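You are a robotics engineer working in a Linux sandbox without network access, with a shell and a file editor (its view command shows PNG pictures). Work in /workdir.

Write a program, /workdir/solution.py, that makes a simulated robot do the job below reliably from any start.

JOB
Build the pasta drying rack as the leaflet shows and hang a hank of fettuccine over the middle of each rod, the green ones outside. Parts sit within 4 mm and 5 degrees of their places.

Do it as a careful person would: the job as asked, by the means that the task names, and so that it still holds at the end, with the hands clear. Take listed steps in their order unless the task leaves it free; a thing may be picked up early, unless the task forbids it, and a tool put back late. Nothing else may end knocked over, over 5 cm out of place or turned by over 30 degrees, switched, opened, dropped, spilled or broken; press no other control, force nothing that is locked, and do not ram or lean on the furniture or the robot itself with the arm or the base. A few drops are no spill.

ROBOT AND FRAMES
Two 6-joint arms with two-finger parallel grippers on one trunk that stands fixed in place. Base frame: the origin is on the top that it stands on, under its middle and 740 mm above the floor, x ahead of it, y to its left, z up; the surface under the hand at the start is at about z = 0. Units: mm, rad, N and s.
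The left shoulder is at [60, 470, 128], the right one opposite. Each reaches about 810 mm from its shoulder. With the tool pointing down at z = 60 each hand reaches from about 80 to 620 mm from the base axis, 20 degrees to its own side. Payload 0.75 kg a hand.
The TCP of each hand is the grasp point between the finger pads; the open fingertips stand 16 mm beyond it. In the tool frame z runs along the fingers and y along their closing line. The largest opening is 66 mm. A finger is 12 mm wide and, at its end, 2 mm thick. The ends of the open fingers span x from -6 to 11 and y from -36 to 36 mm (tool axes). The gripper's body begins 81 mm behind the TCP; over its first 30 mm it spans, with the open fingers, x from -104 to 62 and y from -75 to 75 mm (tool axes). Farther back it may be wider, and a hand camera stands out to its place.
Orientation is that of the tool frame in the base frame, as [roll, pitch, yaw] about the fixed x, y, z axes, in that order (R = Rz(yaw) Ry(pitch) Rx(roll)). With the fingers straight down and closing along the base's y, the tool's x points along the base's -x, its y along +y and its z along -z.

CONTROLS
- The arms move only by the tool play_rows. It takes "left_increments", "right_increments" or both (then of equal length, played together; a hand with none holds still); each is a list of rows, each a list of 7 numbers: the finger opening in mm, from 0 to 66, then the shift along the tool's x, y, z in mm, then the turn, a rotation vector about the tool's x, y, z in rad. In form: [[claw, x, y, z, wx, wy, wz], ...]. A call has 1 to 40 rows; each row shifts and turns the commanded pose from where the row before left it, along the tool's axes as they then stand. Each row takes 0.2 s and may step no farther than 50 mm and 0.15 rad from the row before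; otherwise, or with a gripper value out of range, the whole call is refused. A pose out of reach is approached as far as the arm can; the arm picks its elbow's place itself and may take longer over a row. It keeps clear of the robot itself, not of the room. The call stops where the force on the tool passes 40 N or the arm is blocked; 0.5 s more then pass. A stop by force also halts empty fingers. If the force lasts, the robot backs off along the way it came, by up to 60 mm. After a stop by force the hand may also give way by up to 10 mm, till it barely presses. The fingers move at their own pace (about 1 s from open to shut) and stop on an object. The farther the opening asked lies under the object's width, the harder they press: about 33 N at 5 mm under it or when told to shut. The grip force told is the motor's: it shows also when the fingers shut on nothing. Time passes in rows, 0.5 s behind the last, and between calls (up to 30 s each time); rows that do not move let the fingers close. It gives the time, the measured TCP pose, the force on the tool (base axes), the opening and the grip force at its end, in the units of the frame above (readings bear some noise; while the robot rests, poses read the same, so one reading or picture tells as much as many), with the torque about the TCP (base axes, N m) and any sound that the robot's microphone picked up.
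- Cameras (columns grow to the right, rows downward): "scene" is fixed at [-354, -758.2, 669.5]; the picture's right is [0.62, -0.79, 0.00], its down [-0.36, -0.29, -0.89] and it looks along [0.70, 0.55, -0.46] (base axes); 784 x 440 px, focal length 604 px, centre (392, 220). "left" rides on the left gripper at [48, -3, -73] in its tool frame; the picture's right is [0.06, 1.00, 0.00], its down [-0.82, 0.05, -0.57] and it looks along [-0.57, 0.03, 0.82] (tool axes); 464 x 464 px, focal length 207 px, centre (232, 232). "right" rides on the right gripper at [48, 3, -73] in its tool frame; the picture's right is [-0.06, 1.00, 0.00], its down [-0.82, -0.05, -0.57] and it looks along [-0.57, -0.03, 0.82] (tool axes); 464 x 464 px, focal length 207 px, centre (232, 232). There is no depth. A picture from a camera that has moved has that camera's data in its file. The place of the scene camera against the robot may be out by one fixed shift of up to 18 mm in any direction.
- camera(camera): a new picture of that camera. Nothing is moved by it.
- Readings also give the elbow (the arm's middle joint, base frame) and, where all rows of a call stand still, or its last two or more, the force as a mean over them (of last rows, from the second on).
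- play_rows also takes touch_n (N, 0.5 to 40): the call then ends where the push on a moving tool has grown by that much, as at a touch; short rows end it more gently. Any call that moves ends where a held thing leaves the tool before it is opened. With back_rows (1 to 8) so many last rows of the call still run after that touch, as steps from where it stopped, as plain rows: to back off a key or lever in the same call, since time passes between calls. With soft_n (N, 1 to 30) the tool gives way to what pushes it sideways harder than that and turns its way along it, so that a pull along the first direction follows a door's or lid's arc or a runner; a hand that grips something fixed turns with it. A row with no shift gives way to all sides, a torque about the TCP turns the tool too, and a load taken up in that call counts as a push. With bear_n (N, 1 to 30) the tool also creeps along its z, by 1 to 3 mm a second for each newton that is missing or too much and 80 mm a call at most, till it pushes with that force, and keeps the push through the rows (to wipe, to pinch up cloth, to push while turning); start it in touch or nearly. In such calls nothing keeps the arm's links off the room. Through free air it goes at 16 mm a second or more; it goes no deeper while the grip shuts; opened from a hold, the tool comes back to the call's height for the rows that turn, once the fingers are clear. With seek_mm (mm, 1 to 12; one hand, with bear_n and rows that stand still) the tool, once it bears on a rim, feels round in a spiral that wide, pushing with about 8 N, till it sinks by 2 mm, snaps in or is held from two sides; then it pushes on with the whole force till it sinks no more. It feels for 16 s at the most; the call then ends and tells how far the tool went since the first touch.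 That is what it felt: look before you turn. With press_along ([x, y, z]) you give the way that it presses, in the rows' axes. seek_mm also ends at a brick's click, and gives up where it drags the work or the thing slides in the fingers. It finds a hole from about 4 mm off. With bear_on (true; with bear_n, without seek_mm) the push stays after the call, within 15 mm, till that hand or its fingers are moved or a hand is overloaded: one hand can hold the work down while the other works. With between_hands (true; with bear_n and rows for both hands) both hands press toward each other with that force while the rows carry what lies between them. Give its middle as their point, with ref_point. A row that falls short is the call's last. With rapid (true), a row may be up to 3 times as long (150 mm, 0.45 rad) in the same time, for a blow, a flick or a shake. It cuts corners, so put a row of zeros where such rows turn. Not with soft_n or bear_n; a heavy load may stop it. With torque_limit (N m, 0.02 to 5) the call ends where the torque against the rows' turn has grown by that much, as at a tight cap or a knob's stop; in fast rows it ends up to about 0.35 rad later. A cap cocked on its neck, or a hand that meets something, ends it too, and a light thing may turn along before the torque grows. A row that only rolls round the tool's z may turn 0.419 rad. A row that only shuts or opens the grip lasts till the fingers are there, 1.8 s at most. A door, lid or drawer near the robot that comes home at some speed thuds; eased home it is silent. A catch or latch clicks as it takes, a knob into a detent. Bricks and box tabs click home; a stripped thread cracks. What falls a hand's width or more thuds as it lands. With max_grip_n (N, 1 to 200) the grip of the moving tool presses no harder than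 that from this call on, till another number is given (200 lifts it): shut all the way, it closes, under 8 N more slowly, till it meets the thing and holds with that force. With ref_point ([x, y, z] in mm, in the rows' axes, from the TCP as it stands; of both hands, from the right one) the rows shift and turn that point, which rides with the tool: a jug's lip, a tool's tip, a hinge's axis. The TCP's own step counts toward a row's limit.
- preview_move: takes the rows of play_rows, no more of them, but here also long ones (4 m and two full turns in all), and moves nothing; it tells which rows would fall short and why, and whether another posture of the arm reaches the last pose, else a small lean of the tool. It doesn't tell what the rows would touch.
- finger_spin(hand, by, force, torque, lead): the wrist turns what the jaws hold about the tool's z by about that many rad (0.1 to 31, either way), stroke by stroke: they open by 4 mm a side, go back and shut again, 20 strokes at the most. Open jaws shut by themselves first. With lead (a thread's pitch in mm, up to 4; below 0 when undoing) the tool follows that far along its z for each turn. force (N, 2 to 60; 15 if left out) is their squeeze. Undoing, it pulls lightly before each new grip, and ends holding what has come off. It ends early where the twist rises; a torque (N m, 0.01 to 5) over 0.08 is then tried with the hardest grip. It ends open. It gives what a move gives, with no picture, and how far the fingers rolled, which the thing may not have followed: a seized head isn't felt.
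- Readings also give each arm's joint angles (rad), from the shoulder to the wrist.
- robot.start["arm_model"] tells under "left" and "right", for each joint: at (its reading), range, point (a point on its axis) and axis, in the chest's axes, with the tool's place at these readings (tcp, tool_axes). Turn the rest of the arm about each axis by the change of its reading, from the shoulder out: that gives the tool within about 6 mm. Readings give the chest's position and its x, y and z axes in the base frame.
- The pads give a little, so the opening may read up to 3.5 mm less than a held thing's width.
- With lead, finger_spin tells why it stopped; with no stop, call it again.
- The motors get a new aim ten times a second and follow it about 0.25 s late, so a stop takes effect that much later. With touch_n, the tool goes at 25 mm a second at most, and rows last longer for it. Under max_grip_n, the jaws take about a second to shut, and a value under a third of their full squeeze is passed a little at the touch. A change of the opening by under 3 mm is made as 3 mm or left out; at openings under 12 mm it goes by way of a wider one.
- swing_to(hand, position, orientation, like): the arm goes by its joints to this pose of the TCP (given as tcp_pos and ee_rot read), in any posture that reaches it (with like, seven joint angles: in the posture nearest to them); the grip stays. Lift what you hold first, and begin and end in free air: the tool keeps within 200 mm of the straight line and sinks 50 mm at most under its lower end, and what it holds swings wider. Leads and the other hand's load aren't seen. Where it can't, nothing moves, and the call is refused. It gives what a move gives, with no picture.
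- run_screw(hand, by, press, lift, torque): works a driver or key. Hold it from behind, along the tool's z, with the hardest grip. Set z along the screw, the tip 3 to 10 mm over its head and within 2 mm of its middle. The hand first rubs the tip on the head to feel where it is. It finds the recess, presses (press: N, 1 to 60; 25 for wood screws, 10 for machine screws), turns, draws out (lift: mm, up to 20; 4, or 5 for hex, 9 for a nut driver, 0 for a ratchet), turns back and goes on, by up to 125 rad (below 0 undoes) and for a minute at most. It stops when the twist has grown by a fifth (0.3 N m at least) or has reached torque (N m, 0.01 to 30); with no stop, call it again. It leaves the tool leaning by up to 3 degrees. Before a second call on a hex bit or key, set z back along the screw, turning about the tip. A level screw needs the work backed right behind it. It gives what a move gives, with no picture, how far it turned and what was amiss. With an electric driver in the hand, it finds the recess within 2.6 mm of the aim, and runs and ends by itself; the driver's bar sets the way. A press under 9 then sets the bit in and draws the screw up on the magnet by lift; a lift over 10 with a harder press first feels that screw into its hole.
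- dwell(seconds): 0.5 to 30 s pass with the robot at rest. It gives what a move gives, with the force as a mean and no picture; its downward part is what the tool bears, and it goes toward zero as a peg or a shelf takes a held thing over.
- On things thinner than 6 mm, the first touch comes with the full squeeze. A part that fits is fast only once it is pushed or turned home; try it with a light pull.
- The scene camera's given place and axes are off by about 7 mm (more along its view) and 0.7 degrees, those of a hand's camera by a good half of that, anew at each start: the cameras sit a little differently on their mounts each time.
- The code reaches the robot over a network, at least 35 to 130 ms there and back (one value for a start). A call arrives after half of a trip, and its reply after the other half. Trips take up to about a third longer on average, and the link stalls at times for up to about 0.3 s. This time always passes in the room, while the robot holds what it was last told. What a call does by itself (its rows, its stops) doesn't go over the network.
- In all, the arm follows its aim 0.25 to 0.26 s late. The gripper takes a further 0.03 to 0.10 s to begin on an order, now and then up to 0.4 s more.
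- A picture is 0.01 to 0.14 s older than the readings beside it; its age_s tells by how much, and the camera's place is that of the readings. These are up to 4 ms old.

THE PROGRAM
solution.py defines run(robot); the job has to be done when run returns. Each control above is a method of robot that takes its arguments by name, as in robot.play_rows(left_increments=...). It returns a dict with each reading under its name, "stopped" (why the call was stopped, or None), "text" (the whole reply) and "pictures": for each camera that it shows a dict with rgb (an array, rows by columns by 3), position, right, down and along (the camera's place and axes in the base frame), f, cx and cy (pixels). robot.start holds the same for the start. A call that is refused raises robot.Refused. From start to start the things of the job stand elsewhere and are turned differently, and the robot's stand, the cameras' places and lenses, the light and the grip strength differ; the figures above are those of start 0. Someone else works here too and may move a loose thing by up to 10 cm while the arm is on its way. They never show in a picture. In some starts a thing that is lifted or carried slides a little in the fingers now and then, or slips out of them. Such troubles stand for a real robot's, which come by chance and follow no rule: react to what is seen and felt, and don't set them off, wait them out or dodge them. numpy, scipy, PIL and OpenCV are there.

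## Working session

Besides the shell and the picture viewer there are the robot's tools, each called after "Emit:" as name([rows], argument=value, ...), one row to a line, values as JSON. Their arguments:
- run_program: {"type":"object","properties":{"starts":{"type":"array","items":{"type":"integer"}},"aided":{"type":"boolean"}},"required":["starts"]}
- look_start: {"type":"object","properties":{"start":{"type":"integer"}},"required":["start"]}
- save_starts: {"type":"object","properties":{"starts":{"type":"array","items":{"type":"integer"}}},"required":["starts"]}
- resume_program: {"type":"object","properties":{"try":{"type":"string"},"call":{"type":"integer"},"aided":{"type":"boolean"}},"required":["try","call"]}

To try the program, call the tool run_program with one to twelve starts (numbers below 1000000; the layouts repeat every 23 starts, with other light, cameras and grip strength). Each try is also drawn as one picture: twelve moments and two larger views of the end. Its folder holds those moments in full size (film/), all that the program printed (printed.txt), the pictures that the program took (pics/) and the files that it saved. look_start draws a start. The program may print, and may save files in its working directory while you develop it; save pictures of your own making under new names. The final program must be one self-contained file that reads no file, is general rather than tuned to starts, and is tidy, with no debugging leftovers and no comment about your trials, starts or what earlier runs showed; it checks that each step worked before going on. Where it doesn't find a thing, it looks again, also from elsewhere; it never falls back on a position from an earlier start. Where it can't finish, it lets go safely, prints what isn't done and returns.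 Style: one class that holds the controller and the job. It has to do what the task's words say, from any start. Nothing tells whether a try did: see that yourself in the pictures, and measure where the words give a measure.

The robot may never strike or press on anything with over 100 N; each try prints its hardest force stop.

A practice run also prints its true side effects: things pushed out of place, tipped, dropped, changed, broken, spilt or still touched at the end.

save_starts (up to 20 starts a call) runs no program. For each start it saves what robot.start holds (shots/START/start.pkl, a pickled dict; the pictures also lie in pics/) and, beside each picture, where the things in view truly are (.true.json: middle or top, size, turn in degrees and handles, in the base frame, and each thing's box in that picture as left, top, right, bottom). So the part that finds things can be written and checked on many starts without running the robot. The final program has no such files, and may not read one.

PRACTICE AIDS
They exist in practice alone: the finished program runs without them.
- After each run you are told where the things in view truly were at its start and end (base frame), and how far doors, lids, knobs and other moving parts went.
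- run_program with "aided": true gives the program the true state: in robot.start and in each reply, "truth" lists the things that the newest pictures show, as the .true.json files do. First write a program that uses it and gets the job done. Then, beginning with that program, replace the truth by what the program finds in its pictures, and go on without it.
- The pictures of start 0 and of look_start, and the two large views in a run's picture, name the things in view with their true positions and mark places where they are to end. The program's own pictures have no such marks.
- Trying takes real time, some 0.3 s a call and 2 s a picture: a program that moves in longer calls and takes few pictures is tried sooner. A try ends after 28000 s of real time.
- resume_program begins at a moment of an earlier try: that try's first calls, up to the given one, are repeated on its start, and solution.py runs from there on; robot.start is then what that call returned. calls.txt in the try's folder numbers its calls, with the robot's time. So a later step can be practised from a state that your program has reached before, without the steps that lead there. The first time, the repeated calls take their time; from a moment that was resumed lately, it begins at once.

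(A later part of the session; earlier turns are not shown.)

```bash
cd /workdir && ls && wc -l src/*.py && cat src/c_xsearch.py
```

```text
__pycache__
bench.py
build.sh
cal0.pkl
cal0.py
cal1.pkl
cal1.py
cal2.py
col.pkl
col.py
col2.py
col3.pkl
col3.py
col4.py
counter
crop.py
dev.py
dev_021.py
e1.py
e2.py
e3.py
e4.py
ed.py
endst.py
exp_full021.py
exp_job.py
exp_post.py
ext.py
final.sh
fing.pkl
fing.py
fr.py
fr2.py
hk.py
jd.py
kin.py
kin0.py
lay.py
lay2.py
log2.txt
mo.py
mont.py
mv.py
mv2.py
mv3.py
o1.txt
o2.txt
p1.txt
p120.pkl
p2.txt
pics
plan0.py
rack.py
raw.py
reach.py
replay.py
rf.py
rp.py
rp2.py
rpw
runs
s1.py
s2.py
shape.py
shots
sim0.py
sl.py
snap.py
solution.py
solution_028.py
solution_dev.py
src
src_021
src_027
src_030
st.py
start0
summ.py
t.py
t2.py
tb.pkl
tb.py
v
vis0.py
vw.py
   251 src/a_geom.py
   221 src/b_arm.py
   161 src/c_vision.py
   262 src/c_xsearch.py
   498 src/d_core.py
   154 src/e_find.py
   188 src/f_plan.py
   351 src/g_job.py
  2086 total


# ---------------------------------------------------------------- searching

# Each colour as a line in the plane of (log red/green, log green/blue), along which light moves it.
TINTS = {"wood": [(0.07, 0.36), (0.33, 0.53), (0.55, 1.0)], "red": [(0.24, 0.17), (0.56, 0.55)],
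         "yellow": [(0.02, 0.45), (0.18, 0.68), (0.42, 1.15)], "leaf": [(-0.15, 0.65), (0.02, 0.92)],
         "green": [(-0.2, 0.45), (-0.04, 0.15)], "blue": [(-0.3, -0.27), (-0.03, -0.04)],
         "white": [(0.02, 0.04), (0.12, 0.22)]}


def outline(tint, half, rests, flips=(np.eye(3),), middle=0.0, faint=0.17):
    """What the search knows of a thing: its colour, the cuboid round it, the (turn, height) in which it can
    rest, the turns that map the cuboid, but not the thing, onto itself, and which edges are too faint to count."""
    half = np.array(half, float)
    points, along, faces = [], [], []
    for a, b, c in ((0, 1, 2), (1, 2, 0), (2, 0, 1)):
        count = int(np.clip(half[a] / 12, 1, 7))
        for t in (np.arange(count) + 0.5) / count * 2 - 1:
            for u, v in ((1, 1), (1, -1), (-1, 1), (-1, -1)):
                axis = np.eye(3)
                points.append((t * axis[a] + u * axis[b] + v * axis[c]) * half)
                along.append(axis[a])
                faces.append([u * axis[b], v * axis[c]])
    inner = np.stack(np.meshgrid(*[np.linspace(-0.8, 0.8, int(np.clip(h / 20, 2, 5))) * h if h > 20 else [0]
                                   for h in half]), -1).reshape(-1, 3)
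    return Record(tint=tint, half=half, rests=rests, flips=flips, faint=faint, points=np.array(points) + middle * Z,
                  along=np.array(along), faces=np.array(faces), inner=inner + middle * Z)


SURE = 0.97
LEVEL = np.eye(3)
HANK_RESTS = [(LEVEL, 55), (rot_x(np.pi / 2), 12), (rot_y(np.pi / 2), 25)]
OUTLINES = {
    "base": outline("pale", (125, 75, 12), [(LEVEL, 12)]),
    "rod tray": outline("green", (134, 124, 4.5), [(LEVEL, 11)], middle=-6.5),
    "pasta tray": outline("blue", (124, 124, 4.5), [(LEVEL, 12)], middle=-7.5),
    "leaflet": outline("white", (210, 0.5, 153), [(rot_x(-30 * DEG), 133)]),
    "post": outline("wood", (11, 11, 95), [(LEVEL, 97), (rot_x(np.pi / 2), 11)], (LEVEL, rot_x(np.pi)), faint=0.3),
    "bar": outline("red", (12, 98, 13), [(LEVEL, 13)], [rot_y(a * np.pi / 2) for a in range(4)]),
    "rod": outline("pale", (121, 5, 5), [(LEVEL, 9)]),
    "yellow hank": outline("yellow", (25, 10, 53), HANK_RESTS, (LEVEL, rot_x(np.pi))),
    "green hank": outline("leaf", (25, 10, 53), HANK_RESTS, (LEVEL, rot_x(np.pi)))}


def tint_map(view, tint):
    """How well each pixel has the tint; "pale" is wood that is brighter than the table."""
    grid = np.stack(np.meshgrid(*[np.arange(-0.6, 1.6, 0.02)] * 2, indexing="ij"), -1)
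    near = {name: np.exp(-norm(grid[:, :, None] - np.vstack([np.linspace(a, b, 12) for a, b in zip(line, line[1:])]),
                               axis=-1).min(-1) / 0.025) for name, line in TINTS.items()}
    table = near["wood" if tint == "pale" else tint] / (sum(near.values()) + np.exp(-8))
    level = np.log(cv2.GaussianBlur(view.image, (0, 0), 0.8) + 8)
    cell = np.clip(np.rint((0.6 - np.diff(level, axis=2)) / 0.02), 0, len(grid) - 1).astype(int)
    found = table[cell[..., 0], cell[..., 1]] * (view.depth > 0)
    if tint in ("pale", "white"):
        light = level[..., 1]
        found *= np.clip((light - np.median(light[view.depth > 0]) - 0.05) / (0.5 if tint == "pale" else 0.2), 0, 1)
    return found.astype(np.float32)


def corners_of(lo, hi):
    return np.stack(np.meshgrid(*zip(lo, hi)), -1).reshape(-1, 3)


def unexplained(view, solids):
    """Zero on the narrow boxes of the (boxes, pose) solids, and along the edges of the broad ones."""
    mask = np.ones(view.depth.shape, np.float32)
    for boxes, T in solids:
        for lo, hi in boxes:
            corners = apply(inverse(view.eye.pose) @ T, corners_of(lo, hi))
            if corners[:, 2].min() > 5:
                hull = cv2.convexHull(np.rint(project(view, corners)).astype(np.int32))
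                cv2.polylines(mask, [hull], True, 0, 3)
                if np.median(hi - lo) < 55:
                    cv2.fillConvexPoly(mask, hull, 0)
    return mask


def clues(view, kind, solids):
    """The maps by which the search scores a view: the tint, its slopes and the edges."""
    mask, tint = unexplained(view, solids), tint_map(view, OUTLINES[kind].tint)
    rim = cv2.erode(mask * (view.depth > 0), np.ones((3, 3)))
    slopes = [cv2.Sobel(tint, -1, *order, scale=2.5 / 8) * rim for order in ((1, 0), (0, 1))]
    edges = np.clip(view.maps[0] - OUTLINES[kind].faint, 0, 0.2) * 2.5 * rim
    scales = [Record(slopes=np.array([cv2.GaussianBlur(m, (0, 0), blur) * blur for m in slopes]),
                     edges=np.array([cv2.GaussianBlur(m, (0, 0), 0.8 * blur) * blur for m in edges]))
              for blur in (4.0, 1.5)]
    return Record(view=view, tint=cv2.GaussianBlur(tint * mask, (0, 0), 1.5), scales=scales, back=inverse(view.eye.pose))


def tint_score(kind, sights, poses):
    """How much of a thing's inside has its tint, for each of many poses."""
    total, count = 0, 0.35 * len(OUTLINES[kind].inner)
    for sight in sights:
        M = (sight.back @ poses).astype(np.float32)
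        points = OUTLINES[kind].inner.astype(np.float32) @ M[:, :3, :3].transpose(0, 2, 1) + M[:, None, :3, 3]
        seen = in_view(sight.view, points)
        total = total + (seen * lookup(sight.view, sight.tint, project(sight.view, points))).sum(1)
        count = count + seen.sum(1)
    return total / count


def outline_score(kind, sights, poses, scale):
    """How well a thing's outline lies on edges that have its tint inside, for each of many poses."""
    form = OUTLINES[kind]
    total, count = 0, 0.25 * len(form.points)
    for sight in sights:
        view, maps, M = sight.view, sight.scales[scale], sight.back @ poses
        R, p = M[:, :3, :3].transpose(0, 2, 1), M[:, None, :3, 3]
        eye = -(p @ M[:, :3, :3])[:, 0]
        facing = np.einsum("nfi,ki->knf", form.faces, eye) > np.einsum("nfi,ni->nf", form.faces, form.points)
        k, n = np.nonzero(facing[..., 0] != facing[..., 1])
        points, along = (form.points @ R + p)[k, n], (form.along @ R)[k, n]
        seen = in_view(view, points)
        k, points, along = k[seen], points[seen], along[seen]
        pixels = project(view, points)
        normals = unit(project(view, points + along) - pixels)[:, ::-1] * [-1, 1]
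        normals *= np.sign((normals * (project(view, p[k, 0]) - pixels)).sum(1))[:, None]
        inward = (lookup(view, maps.slopes, pixels, slice(None)).T * normals).sum(1)
        evidence = 2 * lookup(view, maps.edges, pixels, direction_bins(normals)) + inward
        total = total + np.bincount(k, evidence, len(M))
        count = count + np.bincount(k, minlength=len(M))
    return total / count + 0.4 * tint_score(kind, sights, poses)


def motions(twists):
    T = np.tile(np.eye(4), (len(twists), 1, 1))
    T[:, :3, :3], T[:, :3, 3] = Rotation.from_rotvec(twists[:, 3:]).as_matrix(), twists[:, :3]
    return T


def heights_under(points, solids, ceiling, margin):
    """The height, at each point of the table, of the solids within the margin that stay under the ceiling."""
    tops = [apply(T, corners_of(lo - margin * (1 - abs(T[2, :3])), hi + margin * (1 - abs(T[2, :3]))))
            for boxes, T in solids for lo, hi in boxes]
    relief = np.zeros((1000, 1000), np.float32)
    for corners in sorted(tops, key=lambda corners: corners[:, 2].max()):
        if corners[:, 2].max() < ceiling:
            cv2.fillConvexPoly(relief, cv2.convexHull((corners[:, :2] / 2 + 500).astype(np.int32)), corners[:, 2].max())
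    cells = np.clip(points[..., :2] / 2 + 500, 0, 999).astype(int)
    return relief[cells[..., 1], cells[..., 0]]


def resting_poses(kind, rest, middle, reach, solids, random, count=60000):
    """Random poses within `reach` of a place, in which a thing's long axis rests on the table and the solids."""
    turn, height = rest
    half = OUTLINES[kind].half
    at = np.c_[middle[:2] + random.uniform(-1, 1, (count, 2)) * reach, np.full(count, height)]
    poses = motions(np.c_[at, np.outer(random.uniform(-np.pi, np.pi, count), Z)]) @ pose(turn)
    axis, stations = poses[:, :3, half.argmax()], np.linspace(-1, 1, 12) * half.max()
    ceilings = 10, 45, 250
    under = np.vstack([heights_under(points, solids, ceiling, half.min() / 2) for ceiling, points
                       in zip(ceilings, np.split(at[:, None] + axis[:, None] * stations[:, None], len(ceilings)))])
    slopes = (under[:, None, 6:] - under[:, :6, None]) / (stations[6:] - stations[:6, None])
    lifts = (under[:, :6, None] - slopes * stations[:6, None]).reshape(count, -1)
    pitch = np.arctan(slopes.reshape(count, -1)[np.arange(count), lifts.argmax(1)])
    poses[:, :3, :3] = Rotation.from_rotvec(np.cross(axis, Z) * pitch[:, None]).as_matrix() @ poses[:, :3, :3]
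    poses[:, 2, 3] += lifts.max(1)
    return poses


def aslant(kind, poses, random):
    """The poses tilted and raised at random, as if the thing lay on something unknown."""
    slant = random.random((len(poses), 1))
    tilt = random.normal(size=(len(poses), 3)) * [1, 1, 0] * slant * 20 / OUTLINES[kind].half.max()
    poses = poses.copy()
    poses[:, :3, :3] = Rotation.from_rotvec(tilt).as_matrix() @ poses[:, :3, :3]
    poses[:, 2, 3] += 40 * slant[:, 0] * random.random(len(poses))
    return poses


def climb(kind, sights, poses, normal, random):
    """Climbs from the most promising of the poses, if a plane's normal is given only by sliding and
    turning in that plane; gives the best few that differ."""
    def best(scores, count):
        return np.argsort(-scores)[:count]

    half = OUTLINES[kind].half
    steps = np.r_[3 + 0.06 * half, np.minimum(6 / np.maximum(np.roll(half, 1), np.roll(half, 2)), 0.25)]
    poses = poses[best(tint_score(kind, sights, poses) + 0.2 * random.random(len(poses)), 10000)]
    scores = outline_score(kind, sights, poses, 0)
    for stage in range(14):
        poses = poses[best(scores, int(300 * 0.7 ** stage) + 25)]
        size = (len(poses), 16, 6)
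        twists = random.normal(size=size) * steps * 0.85 ** stage * (random.random(size) < 0.6)
        twists[:, 0] = 0
        if normal is not None:
            up = (normal @ poses[:, :3, :3])[:, None]
            twists[..., :3] -= up * (twists[..., :3] * up).sum(-1, keepdims=True)
            twists[..., 3:] = up * (twists[..., 3:] * up).sum(-1, keepdims=True)
        tries = poses[:, None] @ motions(twists.reshape(-1, 6)).reshape(-1, 16, 4, 4)
        scores = outline_score(kind, sights, tries.reshape(-1, 4, 4), int(stage > 6)).reshape(-1, 16)
        poses, scores = tries[np.arange(len(tries)), scores.argmax(1)], scores.max(1)
    found = []
    for T in poses[best(scores, len(scores))]:
        if all(norm(T[:3, 3] - U[:3, 3]) > 8 or abs(T[:3, half.argmax()] @ U[:3, half.argmax()]) < 0.98 for U in found):
            found.append(T)
    return found[:3]


def refine(kind, sights, T, solids):
    """Fits a thing's model to all the views at once, and tells how well they bear it out."""
    floor = np.diag(np.repeat([0.7, 0.01], 3) ** 2)
    for level in (3.0, 1.5, 0.6):
        doubt = np.diag(np.repeat([level, level / 70], 3) ** 2)
        fits = [fit for s in sights if (fit := fit_edges(s.view, MODELS[kind], s.back @ T, doubt,
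                                                        [(boxes, s.back @ U) for boxes, U in solids]))]
        information, evidence = np.linalg.inv(4 * doubt), np.zeros(6)
        for fit in fits:
            damping = np.linalg.inv(np.eye(6) + fit.information @ floor)
            information, evidence = information + damping @ fit.information, evidence + damping @ fit.evidence
        T = T @ motion(np.linalg.solve(information, evidence))
    quality = sum(fit.quality * fit.count for fit in fits) / (sum(fit.count for fit in fits) + 8)
    return Record(pose=T, quality=quality, support=sum((fit.agree - 0.55).sum() for fit in fits),
                  merit=quality + 0.4 * min(outline_score(kind, sights, T[None], 1)[0], 1))


def slide_along(kind, sights, T):
    """The two places along its long axis at which a thing's cross edges lie best on edges."""
    axis, slides = np.eye(3)[OUTLINES[kind].half.argmax()], np.arange(-90, 91, 1.5)
    total, count = np.zeros(len(slides)), 5
    for sight, (i, slide) in product(sights, enumerate(slides)):
        M = sight.back @ T @ shift(slide * axis)
        points, along, _ = edge_samples(sight.view, MODELS[kind], M, spacing=3.0)
        pixels, normals, _ = pixel_frames(sight.view, M, points, along)
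        total[i] += (lookup(sight.view, sight.view.maps[0], pixels, direction_bins(normals)) - 0.2).sum()
    return [T @ shift(slides[i] * axis) for i in np.argsort(-total)[:1]]


def search(kind, views, solids, last, reach, random):
    """The best pose for a thing within `reach` of its last one, which has the benefit of the doubt."""
    form, sights = OUTLINES[kind], [clues(view, kind, solids) for view in views]

    def verify(T):
        return max((refine(kind, sights, T @ pose(R), solids) for R in form.flips),
                   key=lambda fit: fit.support * (1 + 0.2 * fit.pose[2, 2]))

    stay, starts = verify(last), []
    for rest in form.rests if reach else ():
        poses = resting_poses(kind, rest, last[:3, 3], reach, solids if kind in FITS else [], random)
        starts += climb(kind, sights, poses, Z, random)
        if kind in FITS and rest[1] < 30:
            starts += climb(kind, sights, aslant(kind, poses, random), None, random)
    best = max([stay, *map(verify, starts)], key=lambda fit: fit.merit + 0.1 * (fit is stay))
    best = max(best, *map(verify, slide_along(kind, sights, best.pose)), key=lambda fit: fit.merit + 0.02 * (fit is best))
    best.sure = best.merit + 0.1 * (best is stay) > SURE
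    return best


def search_tray(kind, view, near, random):
    """The best pose for a tray in one view from a camera whose own pose is but roughly known,
    turned so that its parts fit best."""
    sights = [clues(view, kind, [])]
    part_sights = {name: [clues(view, name, [])] for name in dict(KITS[kind])}
    poses = aslant(kind, resting_poses(kind, OUTLINES[kind].rests[0], near, 220, [], random), random)
    starts = climb(kind, sights, shift(-10 * Z) @ poses, None, random)
    fits = [refine(kind, sights, T @ pose(rot_z(turn * np.pi / 2)), []) for T in starts[:2] for turn in range(4)]
    for fit in fits:
        fit.kind = kind
        fit.kit = np.mean([refine(name, part_sights[name], fit.pose @ shift(at), []).merit for name, at in KITS[kind]])
        fit.merit *= tilt_of(fit.pose) < 12 * DEG
    return max(fits, key=lambda fit: fit.merit + fit.kit)
```

```bash
cd /workdir && cat src/a_geom.py && cat src/c_vision.py
```

```text
"""Builds the pasta drying rack and hangs the fettuccine on it.

The hand cameras do all the measuring: edge models of the parts are fitted to each
picture, and one Kalman filter holds the parts' poses together with the errors of the
arms and of the camera mounts. Units are mm and rad; poses are 4 x 4 matrices, and small
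motions are twists (shift, turn).
"""
from itertools import islice, product
from types import SimpleNamespace as Record

import cv2
import numpy as np
from scipy.spatial.transform import Rotation

X, Y, Z = np.eye(3)
DEG = np.pi / 180
norm = np.linalg.norm


# ---------------------------------------------------------------- rigid motions

def rot_x(a):
    c, s = np.cos(a), np.sin(a)
    return np.array([[1, 0, 0], [0, c, -s], [0, s, c]])


def rot_y(a):
    c, s = np.cos(a), np.sin(a)
    return np.array([[c, 0, s], [0, 1, 0], [-s, 0, c]])


def rot_z(a):
    c, s = np.cos(a), np.sin(a)
    return np.array([[c, -s, 0], [s, c, 0], [0, 0, 1]])


def pose(R=np.eye(3), p=(0, 0, 0)):
    T = np.eye(4)
    T[:3, :3], T[:3, 3] = R, p
    return T


def shift(p):
    return pose(p=p)


def inverse(T):
    return pose(T[:3, :3].T, -T[:3, :3].T @ T[:3, 3])


def apply(T, points):
    return points @ T[:3, :3].T + T[:3, 3]


def motion(twist):
    return pose(Rotation.from_rotvec(twist[3:]).as_matrix(), twist[:3])


def twist_between(A, B):
    D = inverse(A) @ B
    return np.r_[D[:3, 3], Rotation.from_matrix(D[:3, :3]).as_rotvec()]


def adjoint(T):
    R = T[:3, :3]
    return np.block([[R, np.cross(T[:3, 3], R.T).T], [np.zeros((3, 3)), R]])


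def unit(v):
    return v / np.maximum(norm(v, axis=-1, keepdims=True), 1e-9)


def level_pose(p, along):
    """The pose at p whose x runs along the given way and whose y is level."""
    x = unit(along)
    y = unit(np.cross(Z, x))
    return pose(np.c_[x, y, np.cross(x, y)], p)


def tilt_of(T):
    return np.arccos(np.clip(T[2, 2], -1, 1))


def spread(T, level, height, tilt, yaw):
    """Covariance, in the axes of pose T, of deviations given in the base's axes."""
    R = np.kron(np.eye(2), T[:3, :3])
    return R.T @ np.diag(np.square([level, level, height, tilt * DEG, tilt * DEG, yaw * DEG])) @ R


# ---------------------------------------------------------------- part models

def box(x, y, z):
    return np.sort(np.array([x, y, z], float), axis=1).T


def creases(boxes):
    """The edges of a union of axis-parallel boxes."""
    grid = [np.unique(boxes[:, :, a]) for a in range(3)]
    cells = np.stack(np.meshgrid(*[(g[1:] + g[:-1]) / 2 for g in grid], indexing="ij"), -1)[..., None, :]
    full = np.pad(((cells > boxes[:, 0]) & (cells < boxes[:, 1])).all(-1).any(-1), 1).astype(int)
    edges = []
    for a in range(3):
        b, c = (a + 1) % 3, (a + 2) % 3
        f = full.transpose(a, b, c)
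        crease = (f[:, 1:, 1:] + f[:, 1:, :-1] + f[:, :-1, 1:] + f[:, :-1, :-1]) % 2
        change = np.diff(crease, axis=0)
        for j, k in zip(*np.nonzero(crease.any(0))):
            for ends in zip(np.flatnonzero(change[:, j, k] > 0), np.flatnonzero(change[:, j, k] < 0)):
                edge = np.zeros((2, 3))
                edge[:, a], edge[:, b], edge[:, c] = grid[a][list(ends)], grid[b][j], grid[c][k]
                edges.append(edge)
    return np.array(edges)


def prism(profile, x0, x1, caps=(-X, X), smooth=True):
    """Edges of a (y, z) profile drawn out along x, as (ends, face normals, smooth)."""
    step = np.diff(profile, axis=0)
    normals = unit(np.c_[np.zeros(len(step)), step[:, 1], -step[:, 0]])
    edges = []
    for i, normal in enumerate(normals):
        if i or np.allclose(profile[0], profile[-1]):
            edges.append(([[x0, *profile[i]], [x1, *profile[i]]], [normals[i - 1], normal], smooth))
        for x, face in zip((x0, x1), caps):
            edges.append(([[x, *profile[i]], [x, *profile[i + 1]]], [normal, face], False))
    return edges


def circle(radius, start=0.0, end=360.0, sides=16):
    angles = np.linspace(start, end, sides + 1) * DEG
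    return radius * np.c_[np.cos(angles), np.sin(angles)]


def model(boxes, edges=None, convex=True):
    """A shape: boxes that fill it, and the edges that a camera may see of it."""
    boxes = np.array(boxes)
    if edges is None:
        edges, convex = [(edge, [Z, -Z], False) for edge in creases(boxes)], False
    ends, normals, smooth = (np.array(column) for column in zip(*edges))
    return Record(boxes=boxes, ends=ends.astype(float), normals=normals, smooth=smooth, convex=convex,
                  radius=norm(np.abs(boxes).max((0, 1))), girth=np.median(np.ptp(boxes, axis=(0, 1))))


POST_X = 95.0
NOTCH_Y = (-80.0, -30.0, 30.0, 80.0)
HANK_ARCH = 46.0
BOARD = np.array([box((-125, 125), (-75, 75), (-12, 12))])


def base_model(hole=11.3):
    z, y = (-12, 12), (-hole, hole)
    boxes = [box((-POST_X + hole, POST_X - hole), (-75, 75), z), box((-125, 125), (-75, 75), (-12, -8))]
    for s in (1, -1):
        boxes += [box((-125, 125), (s * hole, s * 75), z), box((s * (POST_X + hole), s * 125), (-75, 75), z)]
    return model(boxes)


def square(half, z):
    """The rim of a square hole in a level face."""
    return [([(out + along) * half + Z * z, (out - along) * half + Z * z], [Z * np.sign(z)] * 2, False)
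            for out, along in ((X, Y), (-X, Y), (Y, X), (-Y, X))]


def post_model(tenon=6.9, shoulder=69.0, half=10.95):
    return model([box((-half, half), (-half, half), (-97, shoulder)), box((-tenon, tenon), (-tenon, tenon), (60, 97))])


def bar_model(hole=7.35, notch=6.35, depth=11.9, lip=2.1, flare=2.0, inner=30.1, outer=80.3, side=11.9, low=-12.6, end=98.0):
    floor, top = 13 - depth, []
    boxes = [box((-side, side), (s * hole, s * end), (low, floor)) for s in (1, -1)]
    boxes += [box((s * hole, s * side), (-hole, hole), (low, 13)) for s in (1, -1)]
    for y in (outer, inner, -inner, -outer):
        wall = np.array([(notch + flare, 13), (notch, 13 - lip), (notch, floor)])
        top += [*(wall + [y, 0]), *(wall[::-1] * [-1, 1] + [y, 0])]
    for s in (1, -1):
        for inset, z in ((notch, 13 - lip), (notch + flare, 13)):
            spans = (hole, inner - inset), (inner + inset, outer - inset), (outer + inset, end)
            boxes += [box((-side, side), (s * y0, s * y1), (floor, z)) for y0, y1 in spans]
    profile = np.array([(end, low), (end, 13), *top, (-end, 13), (-end, low), (end, low)])
    edges = prism(profile, -side, side, smooth=False) + square(hole, 13) + square(hole, low)
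    return model(boxes, edges, convex=False)


def rod_model(shaft=6.0, neck=111.0, knob=9.0, end=118.8):
    edges = prism(circle(shaft, sides=32), -neck, neck, caps=())
    boxes = [box((-neck, neck), (-6, 6), (-6, 6))]
    for s in (1, -1):
        edges += prism(circle(knob, sides=12), s * neck, s * end, caps=(0 * X, s * X))
        boxes.append(box((s * neck, s * 121), (-9, 9), (-9, 9)))
    return model(boxes, edges)


def hank_model(bend=9.1, half=24.7):
    leg = np.array([(13.0, -49), (9.6, 17)])
    profile = np.vstack([leg, circle(bend, 4, 176, 6) + [0, 55 - bend], leg[::-1] * [-1, 1]])
    boxes = [box((-25, 25), (-w, w), z) for w, z in ((10, (10, 55)), (12, (-25, 10)), (14, (-55, -25)))]
    return model(boxes, prism(profile, -half, half))


def tray_model(length, width, top, fittings, rim=9.0, foot=2.5, corner=16.0):
    """A tray is fitted by its outline alone: the rim's far sides and the foot's near ones."""
    x, y = length / 2, width / 2
    edges = []
    for out, along, reach, span in ((X, Y, x, y), (-X, Y, x, y), (Y, X, y, x), (-Y, X, y, x)):
        side = np.outer((-1, 1), along * (span - corner))
        face = unit(out * rim - Z * foot)
        edges.append((side + out * reach + Z * (rim - top / 2), [face, Z], True))
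        edges.append((side + out * (reach - foot) - Z * top / 2, [face, -Z], True))
    boxes = [box((-x, x), (-y, y), (0, 4))] + fittings
    for s in (1, -1):
        boxes += [box((s * (x - 6), s * x), (-y, y), (0, rim)), box((-x, x), (s * (y - 6), s * y), (0, rim))]
    return model(np.array(boxes) - Z * top / 2, edges)


ROD_TRAY_FITTINGS = ([box((x - 5, x + 5), (-115, 54), (4, 16)) for x in (-95, 95)]
                     + [box((x - 17, x + 17), (75, 109), (4, 22)) for x in (-20, 75)])
PASTA_TRAY_FITTINGS = [box((42, 78), (y - 9, y + 9), (4, 24)) for y in (-90, -30, 30, 90)]
MODELS = {"base": base_model(), "post": post_model(), "bar": bar_model(), "rod": rod_model(),
          "yellow hank": hank_model(), "green hank": hank_model(),
          "rod tray": tray_model(270, 250, 22, ROD_TRAY_FITTINGS),
          "pasta tray": tray_model(250, 250, 24, PASTA_TRAY_FITTINGS),
          "leaflet": model([box((-210, 210), (-0.5, 0.5), (-153, 153))])}
MODEL_ERRORS = {"yellow hank": (0.5, 0.006), "green hank": (0.5, 0.006), "rod tray": (1.5, 0.012),
                "pasta tray": (1.5, 0.012), "leaflet": (4.0, 0.03)}

# The places that a tray's fittings have for the parts, in the tray's axes.
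KITS = {"rod tray": [("rod", (0, y, 11)) for y in (-95, -52, -9, 34)] + [("post", (x, 92, 90)) for x in (-20, 75)],
        "pasta tray": [("bar", (x, 0, 5)) for x in (-88, -28)] + [("green hank", (60, y, 47)) for y in (-90, 30)]
                      + [("yellow hank", (60, y, 47)) for y in (-30, 90)]}


def fence(x, y, height):
    """A solid that keeps the arms out of a part of the room."""
    return np.array([box(x, y, (-100, height))]), np.eye(4)


WALLS = [fence((700, 900), (-900, 900), 900), fence((-900, 900), (635, 900), 900)]


def hidden(boxes, eye, points):
    """Which of the points one of the boxes hides from the eye."""
    ray = points - eye
    ray = np.where(np.abs(ray) < 1e-9, 1e-9, ray)[:, None]
    t0, t1 = (boxes[:, 0] + 0.05 - eye) / ray, (boxes[:, 1] - 0.05 - eye) / ray
    enter, leave = np.minimum(t0, t1).max(-1), np.maximum(t0, t1).min(-1)
    return ((enter < leave) & (leave > 0) & (enter < 1)).any(1)


def distance(boxes, points):
    """Signed distance of each point from the nearest of the boxes."""
    d = np.maximum(boxes[:, 0] - points[:, None], points[:, None] - boxes[:, 1])
    return (norm(np.maximum(d, 0), axis=-1) + np.minimum(d.max(-1), 0)).min(1)


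# ---------------------------------------------------------------- pictures

FINGER_EDGES = np.array([[[-5.6, 0.6, 12], [-26.0, 6.3, -46]],
                         [[6.4, 2.4, 14], [14.1, 20.4, -26]],
                         [[5.0, 0.15, 16], [-2.0, 0.15, 16]]])
FINGER_HULLS = (np.array([[6.4, 0, 16], [-4.5, 0, 16], [6.4, 2.6, 16], [17, 28, -44], [26, 6, -44],
                          [-29, 6.8, -54], [-29, 29, -54], [26, 7, -60]]),
                np.array([[x, y, z] for x, z in ((25, -41), (30, -49), (22, -66), (-24, -58), (-20, -80))
                          for y in (8.5, 29)]))


def camera_pose(picture):
    axes = Rotation.from_matrix(np.array([picture["right"], picture["down"], picture["along"]]).T)
    return pose(axes.as_matrix(), picture["position"])


def project(view, points):
    return points[..., :2] / np.maximum(points[..., 2:], 5) * view.f + view.centre


def make_view(picture):
    """A picture with what the edge search needs: edge strength by direction, at two scales."""
    image = cv2.GaussianBlur(picture["rgb"].astype(np.float32), (0, 0), 0.6)
    maps = []
    for blur, smear in ((0.9, 0.8), (1.2, 2.2)):
        level = np.log(cv2.GaussianBlur(image, (0, 0), blur) + 30)
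        gx, gy = cv2.Sobel(level, -1, 1, 0, scale=1 / 8), cv2.Sobel(level, -1, 0, 1, scale=1 / 8)
        xx, xy, yy = (gx * gx).sum(2), (gx * gy).sum(2), (gy * gy).sum(2)
        layers = []
        for c, s in circle(1.0, 0, 180, 12)[:-1]:
            across = np.sqrt(np.maximum(c * c * xx + 2 * c * s * xy + s * s * yy, 0)).astype(np.float32)
            keen = (across ** 2 / (xx + yy + 1e-6)) ** 4
            layers.append(cv2.GaussianBlur(keen * across / (across + 0.025), (0, 0), smear))
        layers = np.array(layers)
        maps.append(layers - 0.5 * np.array([cv2.GaussianBlur(m, (0, 0), 4 * smear) for m in layers]))
    height, width = image.shape[:2]
    return Record(image=image, maps=maps, f=picture["f"], size=np.array([width, height]),
                  centre=np.array([picture["cx"], picture["cy"]]) - 0.5,
                  depth=np.full((height, width), np.inf, np.float32), fits=[])


def lookup(view, layer, pixels, *index):
    u = np.clip(np.rint(pixels), 0, view.size - 1).astype(int)
    return layer[(*index, u[..., 1], u[..., 0])]


def in_view(view, points):
    """Which points (camera axes) lie in the picture and are not behind the robot."""
    pixels = project(view, points)
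    inside = (points[..., 2] > 25) & (pixels > 4).all(-1) & (pixels < view.size - 5).all(-1)
    return inside & (points[..., 2] < lookup(view, view.depth, pixels))


def edge_samples(view, shape, M, others=(), spacing=6.0):
    """Points on the visible edges of a shape at pose M in the camera, and their directions."""
    eye = inverse(M)[:3, 3]
    facing = (shape.normals * (eye - shape.ends[:, :1])).sum(-1) > 0
    ends = shape.ends[np.where(shape.smooth, facing[:, 0] != facing[:, 1], facing.any(1))]
    seen = apply(M, ends)
    z = np.maximum(seen[..., 2], 25)
    length = norm(np.diff(seen[..., :2] / z[..., None], axis=1)[:, 0], axis=1) * view.f
    count = np.where(length > 2.5, np.clip(length / spacing, 1, 60), 0).astype(int)
    edge = np.repeat(np.arange(len(ends)), count)
    t = (np.arange(len(edge)) - np.repeat(np.cumsum(count) - count, count) + 0.5) / count[edge]
    t = t * z[edge, 0] / (t * z[edge, 0] + (1 - t) * z[edge, 1])
    along = ends[edge, 1] - ends[edge, 0]
    points = ends[edge, 0] + along * t[:, None]
    keep = in_view(view, apply(M, points))
    for boxes, pose_in_camera in list(others) + ([] if shape.convex else [(shape.boxes, M)]):
        back = inverse(pose_in_camera)
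        keep[keep] = ~hidden(boxes, back[:3, 3], apply(back @ M, points[keep]))
    return points[keep], unit(along[keep]), edge[keep]


def pixel_frames(view, M, points, along):
    """Pixels of edge points, the edges' normals there, and how the pixels follow a twist."""
    seen = apply(M, points)
    pixels = project(view, seen)
    tangent = unit(project(view, apply(M, points + 0.3 * along)) - pixels)
    slope = np.concatenate([np.tile(np.eye(2), (len(seen), 1, 1)), -(seen[:, :2] / seen[:, 2:])[..., None]], 2)
    slope = slope * (view.f / seen[:, 2])[:, None, None] @ M[:3, :3]
    jacobian = np.concatenate([slope, np.cross(points[:, None], slope)], 2)
    return pixels, np.c_[-tangent[:, 1], tangent[:, 0]], jacobian


def direction_bins(normals):
    return np.rint(np.arctan2(normals[..., 1], normals[..., 0]) / np.pi * 12).astype(int) % 12


def edge_peaks(view, pixels, normals, reach=4):
    """Offsets along the normals at which the colour changes fastest, and how clearly (0 to 1)."""
    offsets = np.arange(-reach - 1, reach + 1.1, 0.5)
    profile = 0
    for aside in range(-2, 3):
        at = (pixels + aside * normals[:, ::-1] * [1, -1])[:, None] + normals[:, None] * offsets[:, None]
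        at = at.astype(np.float32)
        profile = profile + cv2.remap(view.image, at[..., 0], at[..., 1], cv2.INTER_LINEAR,
                                      borderMode=cv2.BORDER_REPLICATE) / 5
    slope = norm(profile[:, 2:] - profile[:, :-2], axis=2)
    before, top, after = slope[:, :-2], slope[:, 1:-1], slope[:, 2:]
    clear = np.clip((top - 2.5) / 7, 0, 1) * (top > before) * (top >= after)
    clear *= np.minimum(1, 4 * top / (top.max(1, keepdims=True) + 1e-6))
    fine = 0.25 * (before - after) / np.minimum(before - 2 * top + after, -1e-6)
    return offsets[2:-2] + np.clip(fine, -0.25, 0.25), clear


def rough_fit(view, shape, M, covariance, others):
    """The twist, among those that the covariance allows, that lays the most edges on edges."""
    values, vectors = np.linalg.eigh(covariance)
    root = vectors * np.sqrt(np.maximum(values, 0))
    points, along, edge = edge_samples(view, shape, M, others, 9.0)
    if len(points) < 6:
        return np.zeros(6)
    pixels, normals, jacobian = pixel_frames(view, M, points, along)
    jacobian = jacobian @ root
    doubt = np.sqrt(np.square(np.einsum("ni,nij->nj", normals, jacobian)).sum(1).mean())
    if doubt < 0.8:
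        return np.zeros(6)
    bins = direction_bins(normals)
    weight = np.bincount(edge)[edge] ** -0.3
    weight /= weight.sum()
    random = np.random.default_rng(0)
    tries = np.vstack([np.zeros(6), random.normal(size=(int(np.clip(500 * doubt, 500, 5000)), 6)) * 1.2])
    for stage in range(7):
        layer = view.maps[int(doubt * 0.6 ** stage > 2)]
        score = lookup(view, layer, pixels + np.einsum("nij,kj->kni", jacobian, tries), bins) @ weight
        best = tries[np.argsort(0.004 * np.square(tries).sum(1) - score)[:20]]
        tries = np.vstack([best, np.repeat(best, 25, 0) + random.normal(size=(500, 6)) * 0.45 * 0.65 ** stage])
    return root @ best[0]


def fit_edges(view, shape, M, covariance, others=()):
    """Fits a shape to a picture, starting from pose M (camera axes) with that covariance.

    Gives the picture's evidence about the pose in information form, how surprising the fitted pose
    is (its squared Mahalanobis distance), and the share of the visible edges that the picture bears out.
    """
    twist = rough_fit(view, shape, M, covariance, others)
    for widths in ((2.0, 1.5), (1.2, 0.9), (0.8, 0.7, 0.7)):
        now = M @ motion(twist)
        points, along, edge = edge_samples(view, shape, now, others)
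        if len(points) < 6:
            return None
        pixels, normals, jacobian = pixel_frames(view, now, points, along)
        rows = np.einsum("ni,nij->nj", normals, jacobian)
        offsets, clear = edge_peaks(view, pixels, normals)
        offsets = offsets + (rows @ twist)[:, None]
        count = np.bincount(edge)[edge]
        for width in widths:
            likely = clear * np.exp(-0.5 * np.square((offsets - (rows @ twist)[:, None]) / width))
            total = likely.sum(1) + 1e-9
            weighted = rows.T * (total / (total + 0.25) / (0.1 + 0.03 * count))
            information, evidence = weighted @ rows, weighted @ ((likely * offsets).sum(1) / total)
            pull = np.linalg.solve(np.eye(6) + information @ covariance, evidence)
            twist = covariance @ pull
    agree = np.minimum(1, 1.5 * likely.max(1))
    return Record(information=information, evidence=evidence, surprise=twist @ pull, count=len(points),
                  quality=np.average(agree, weights=count ** -0.3), points=points, agree=agree,
                  edges=(np.bincount(edge) >= 4).sum())
```

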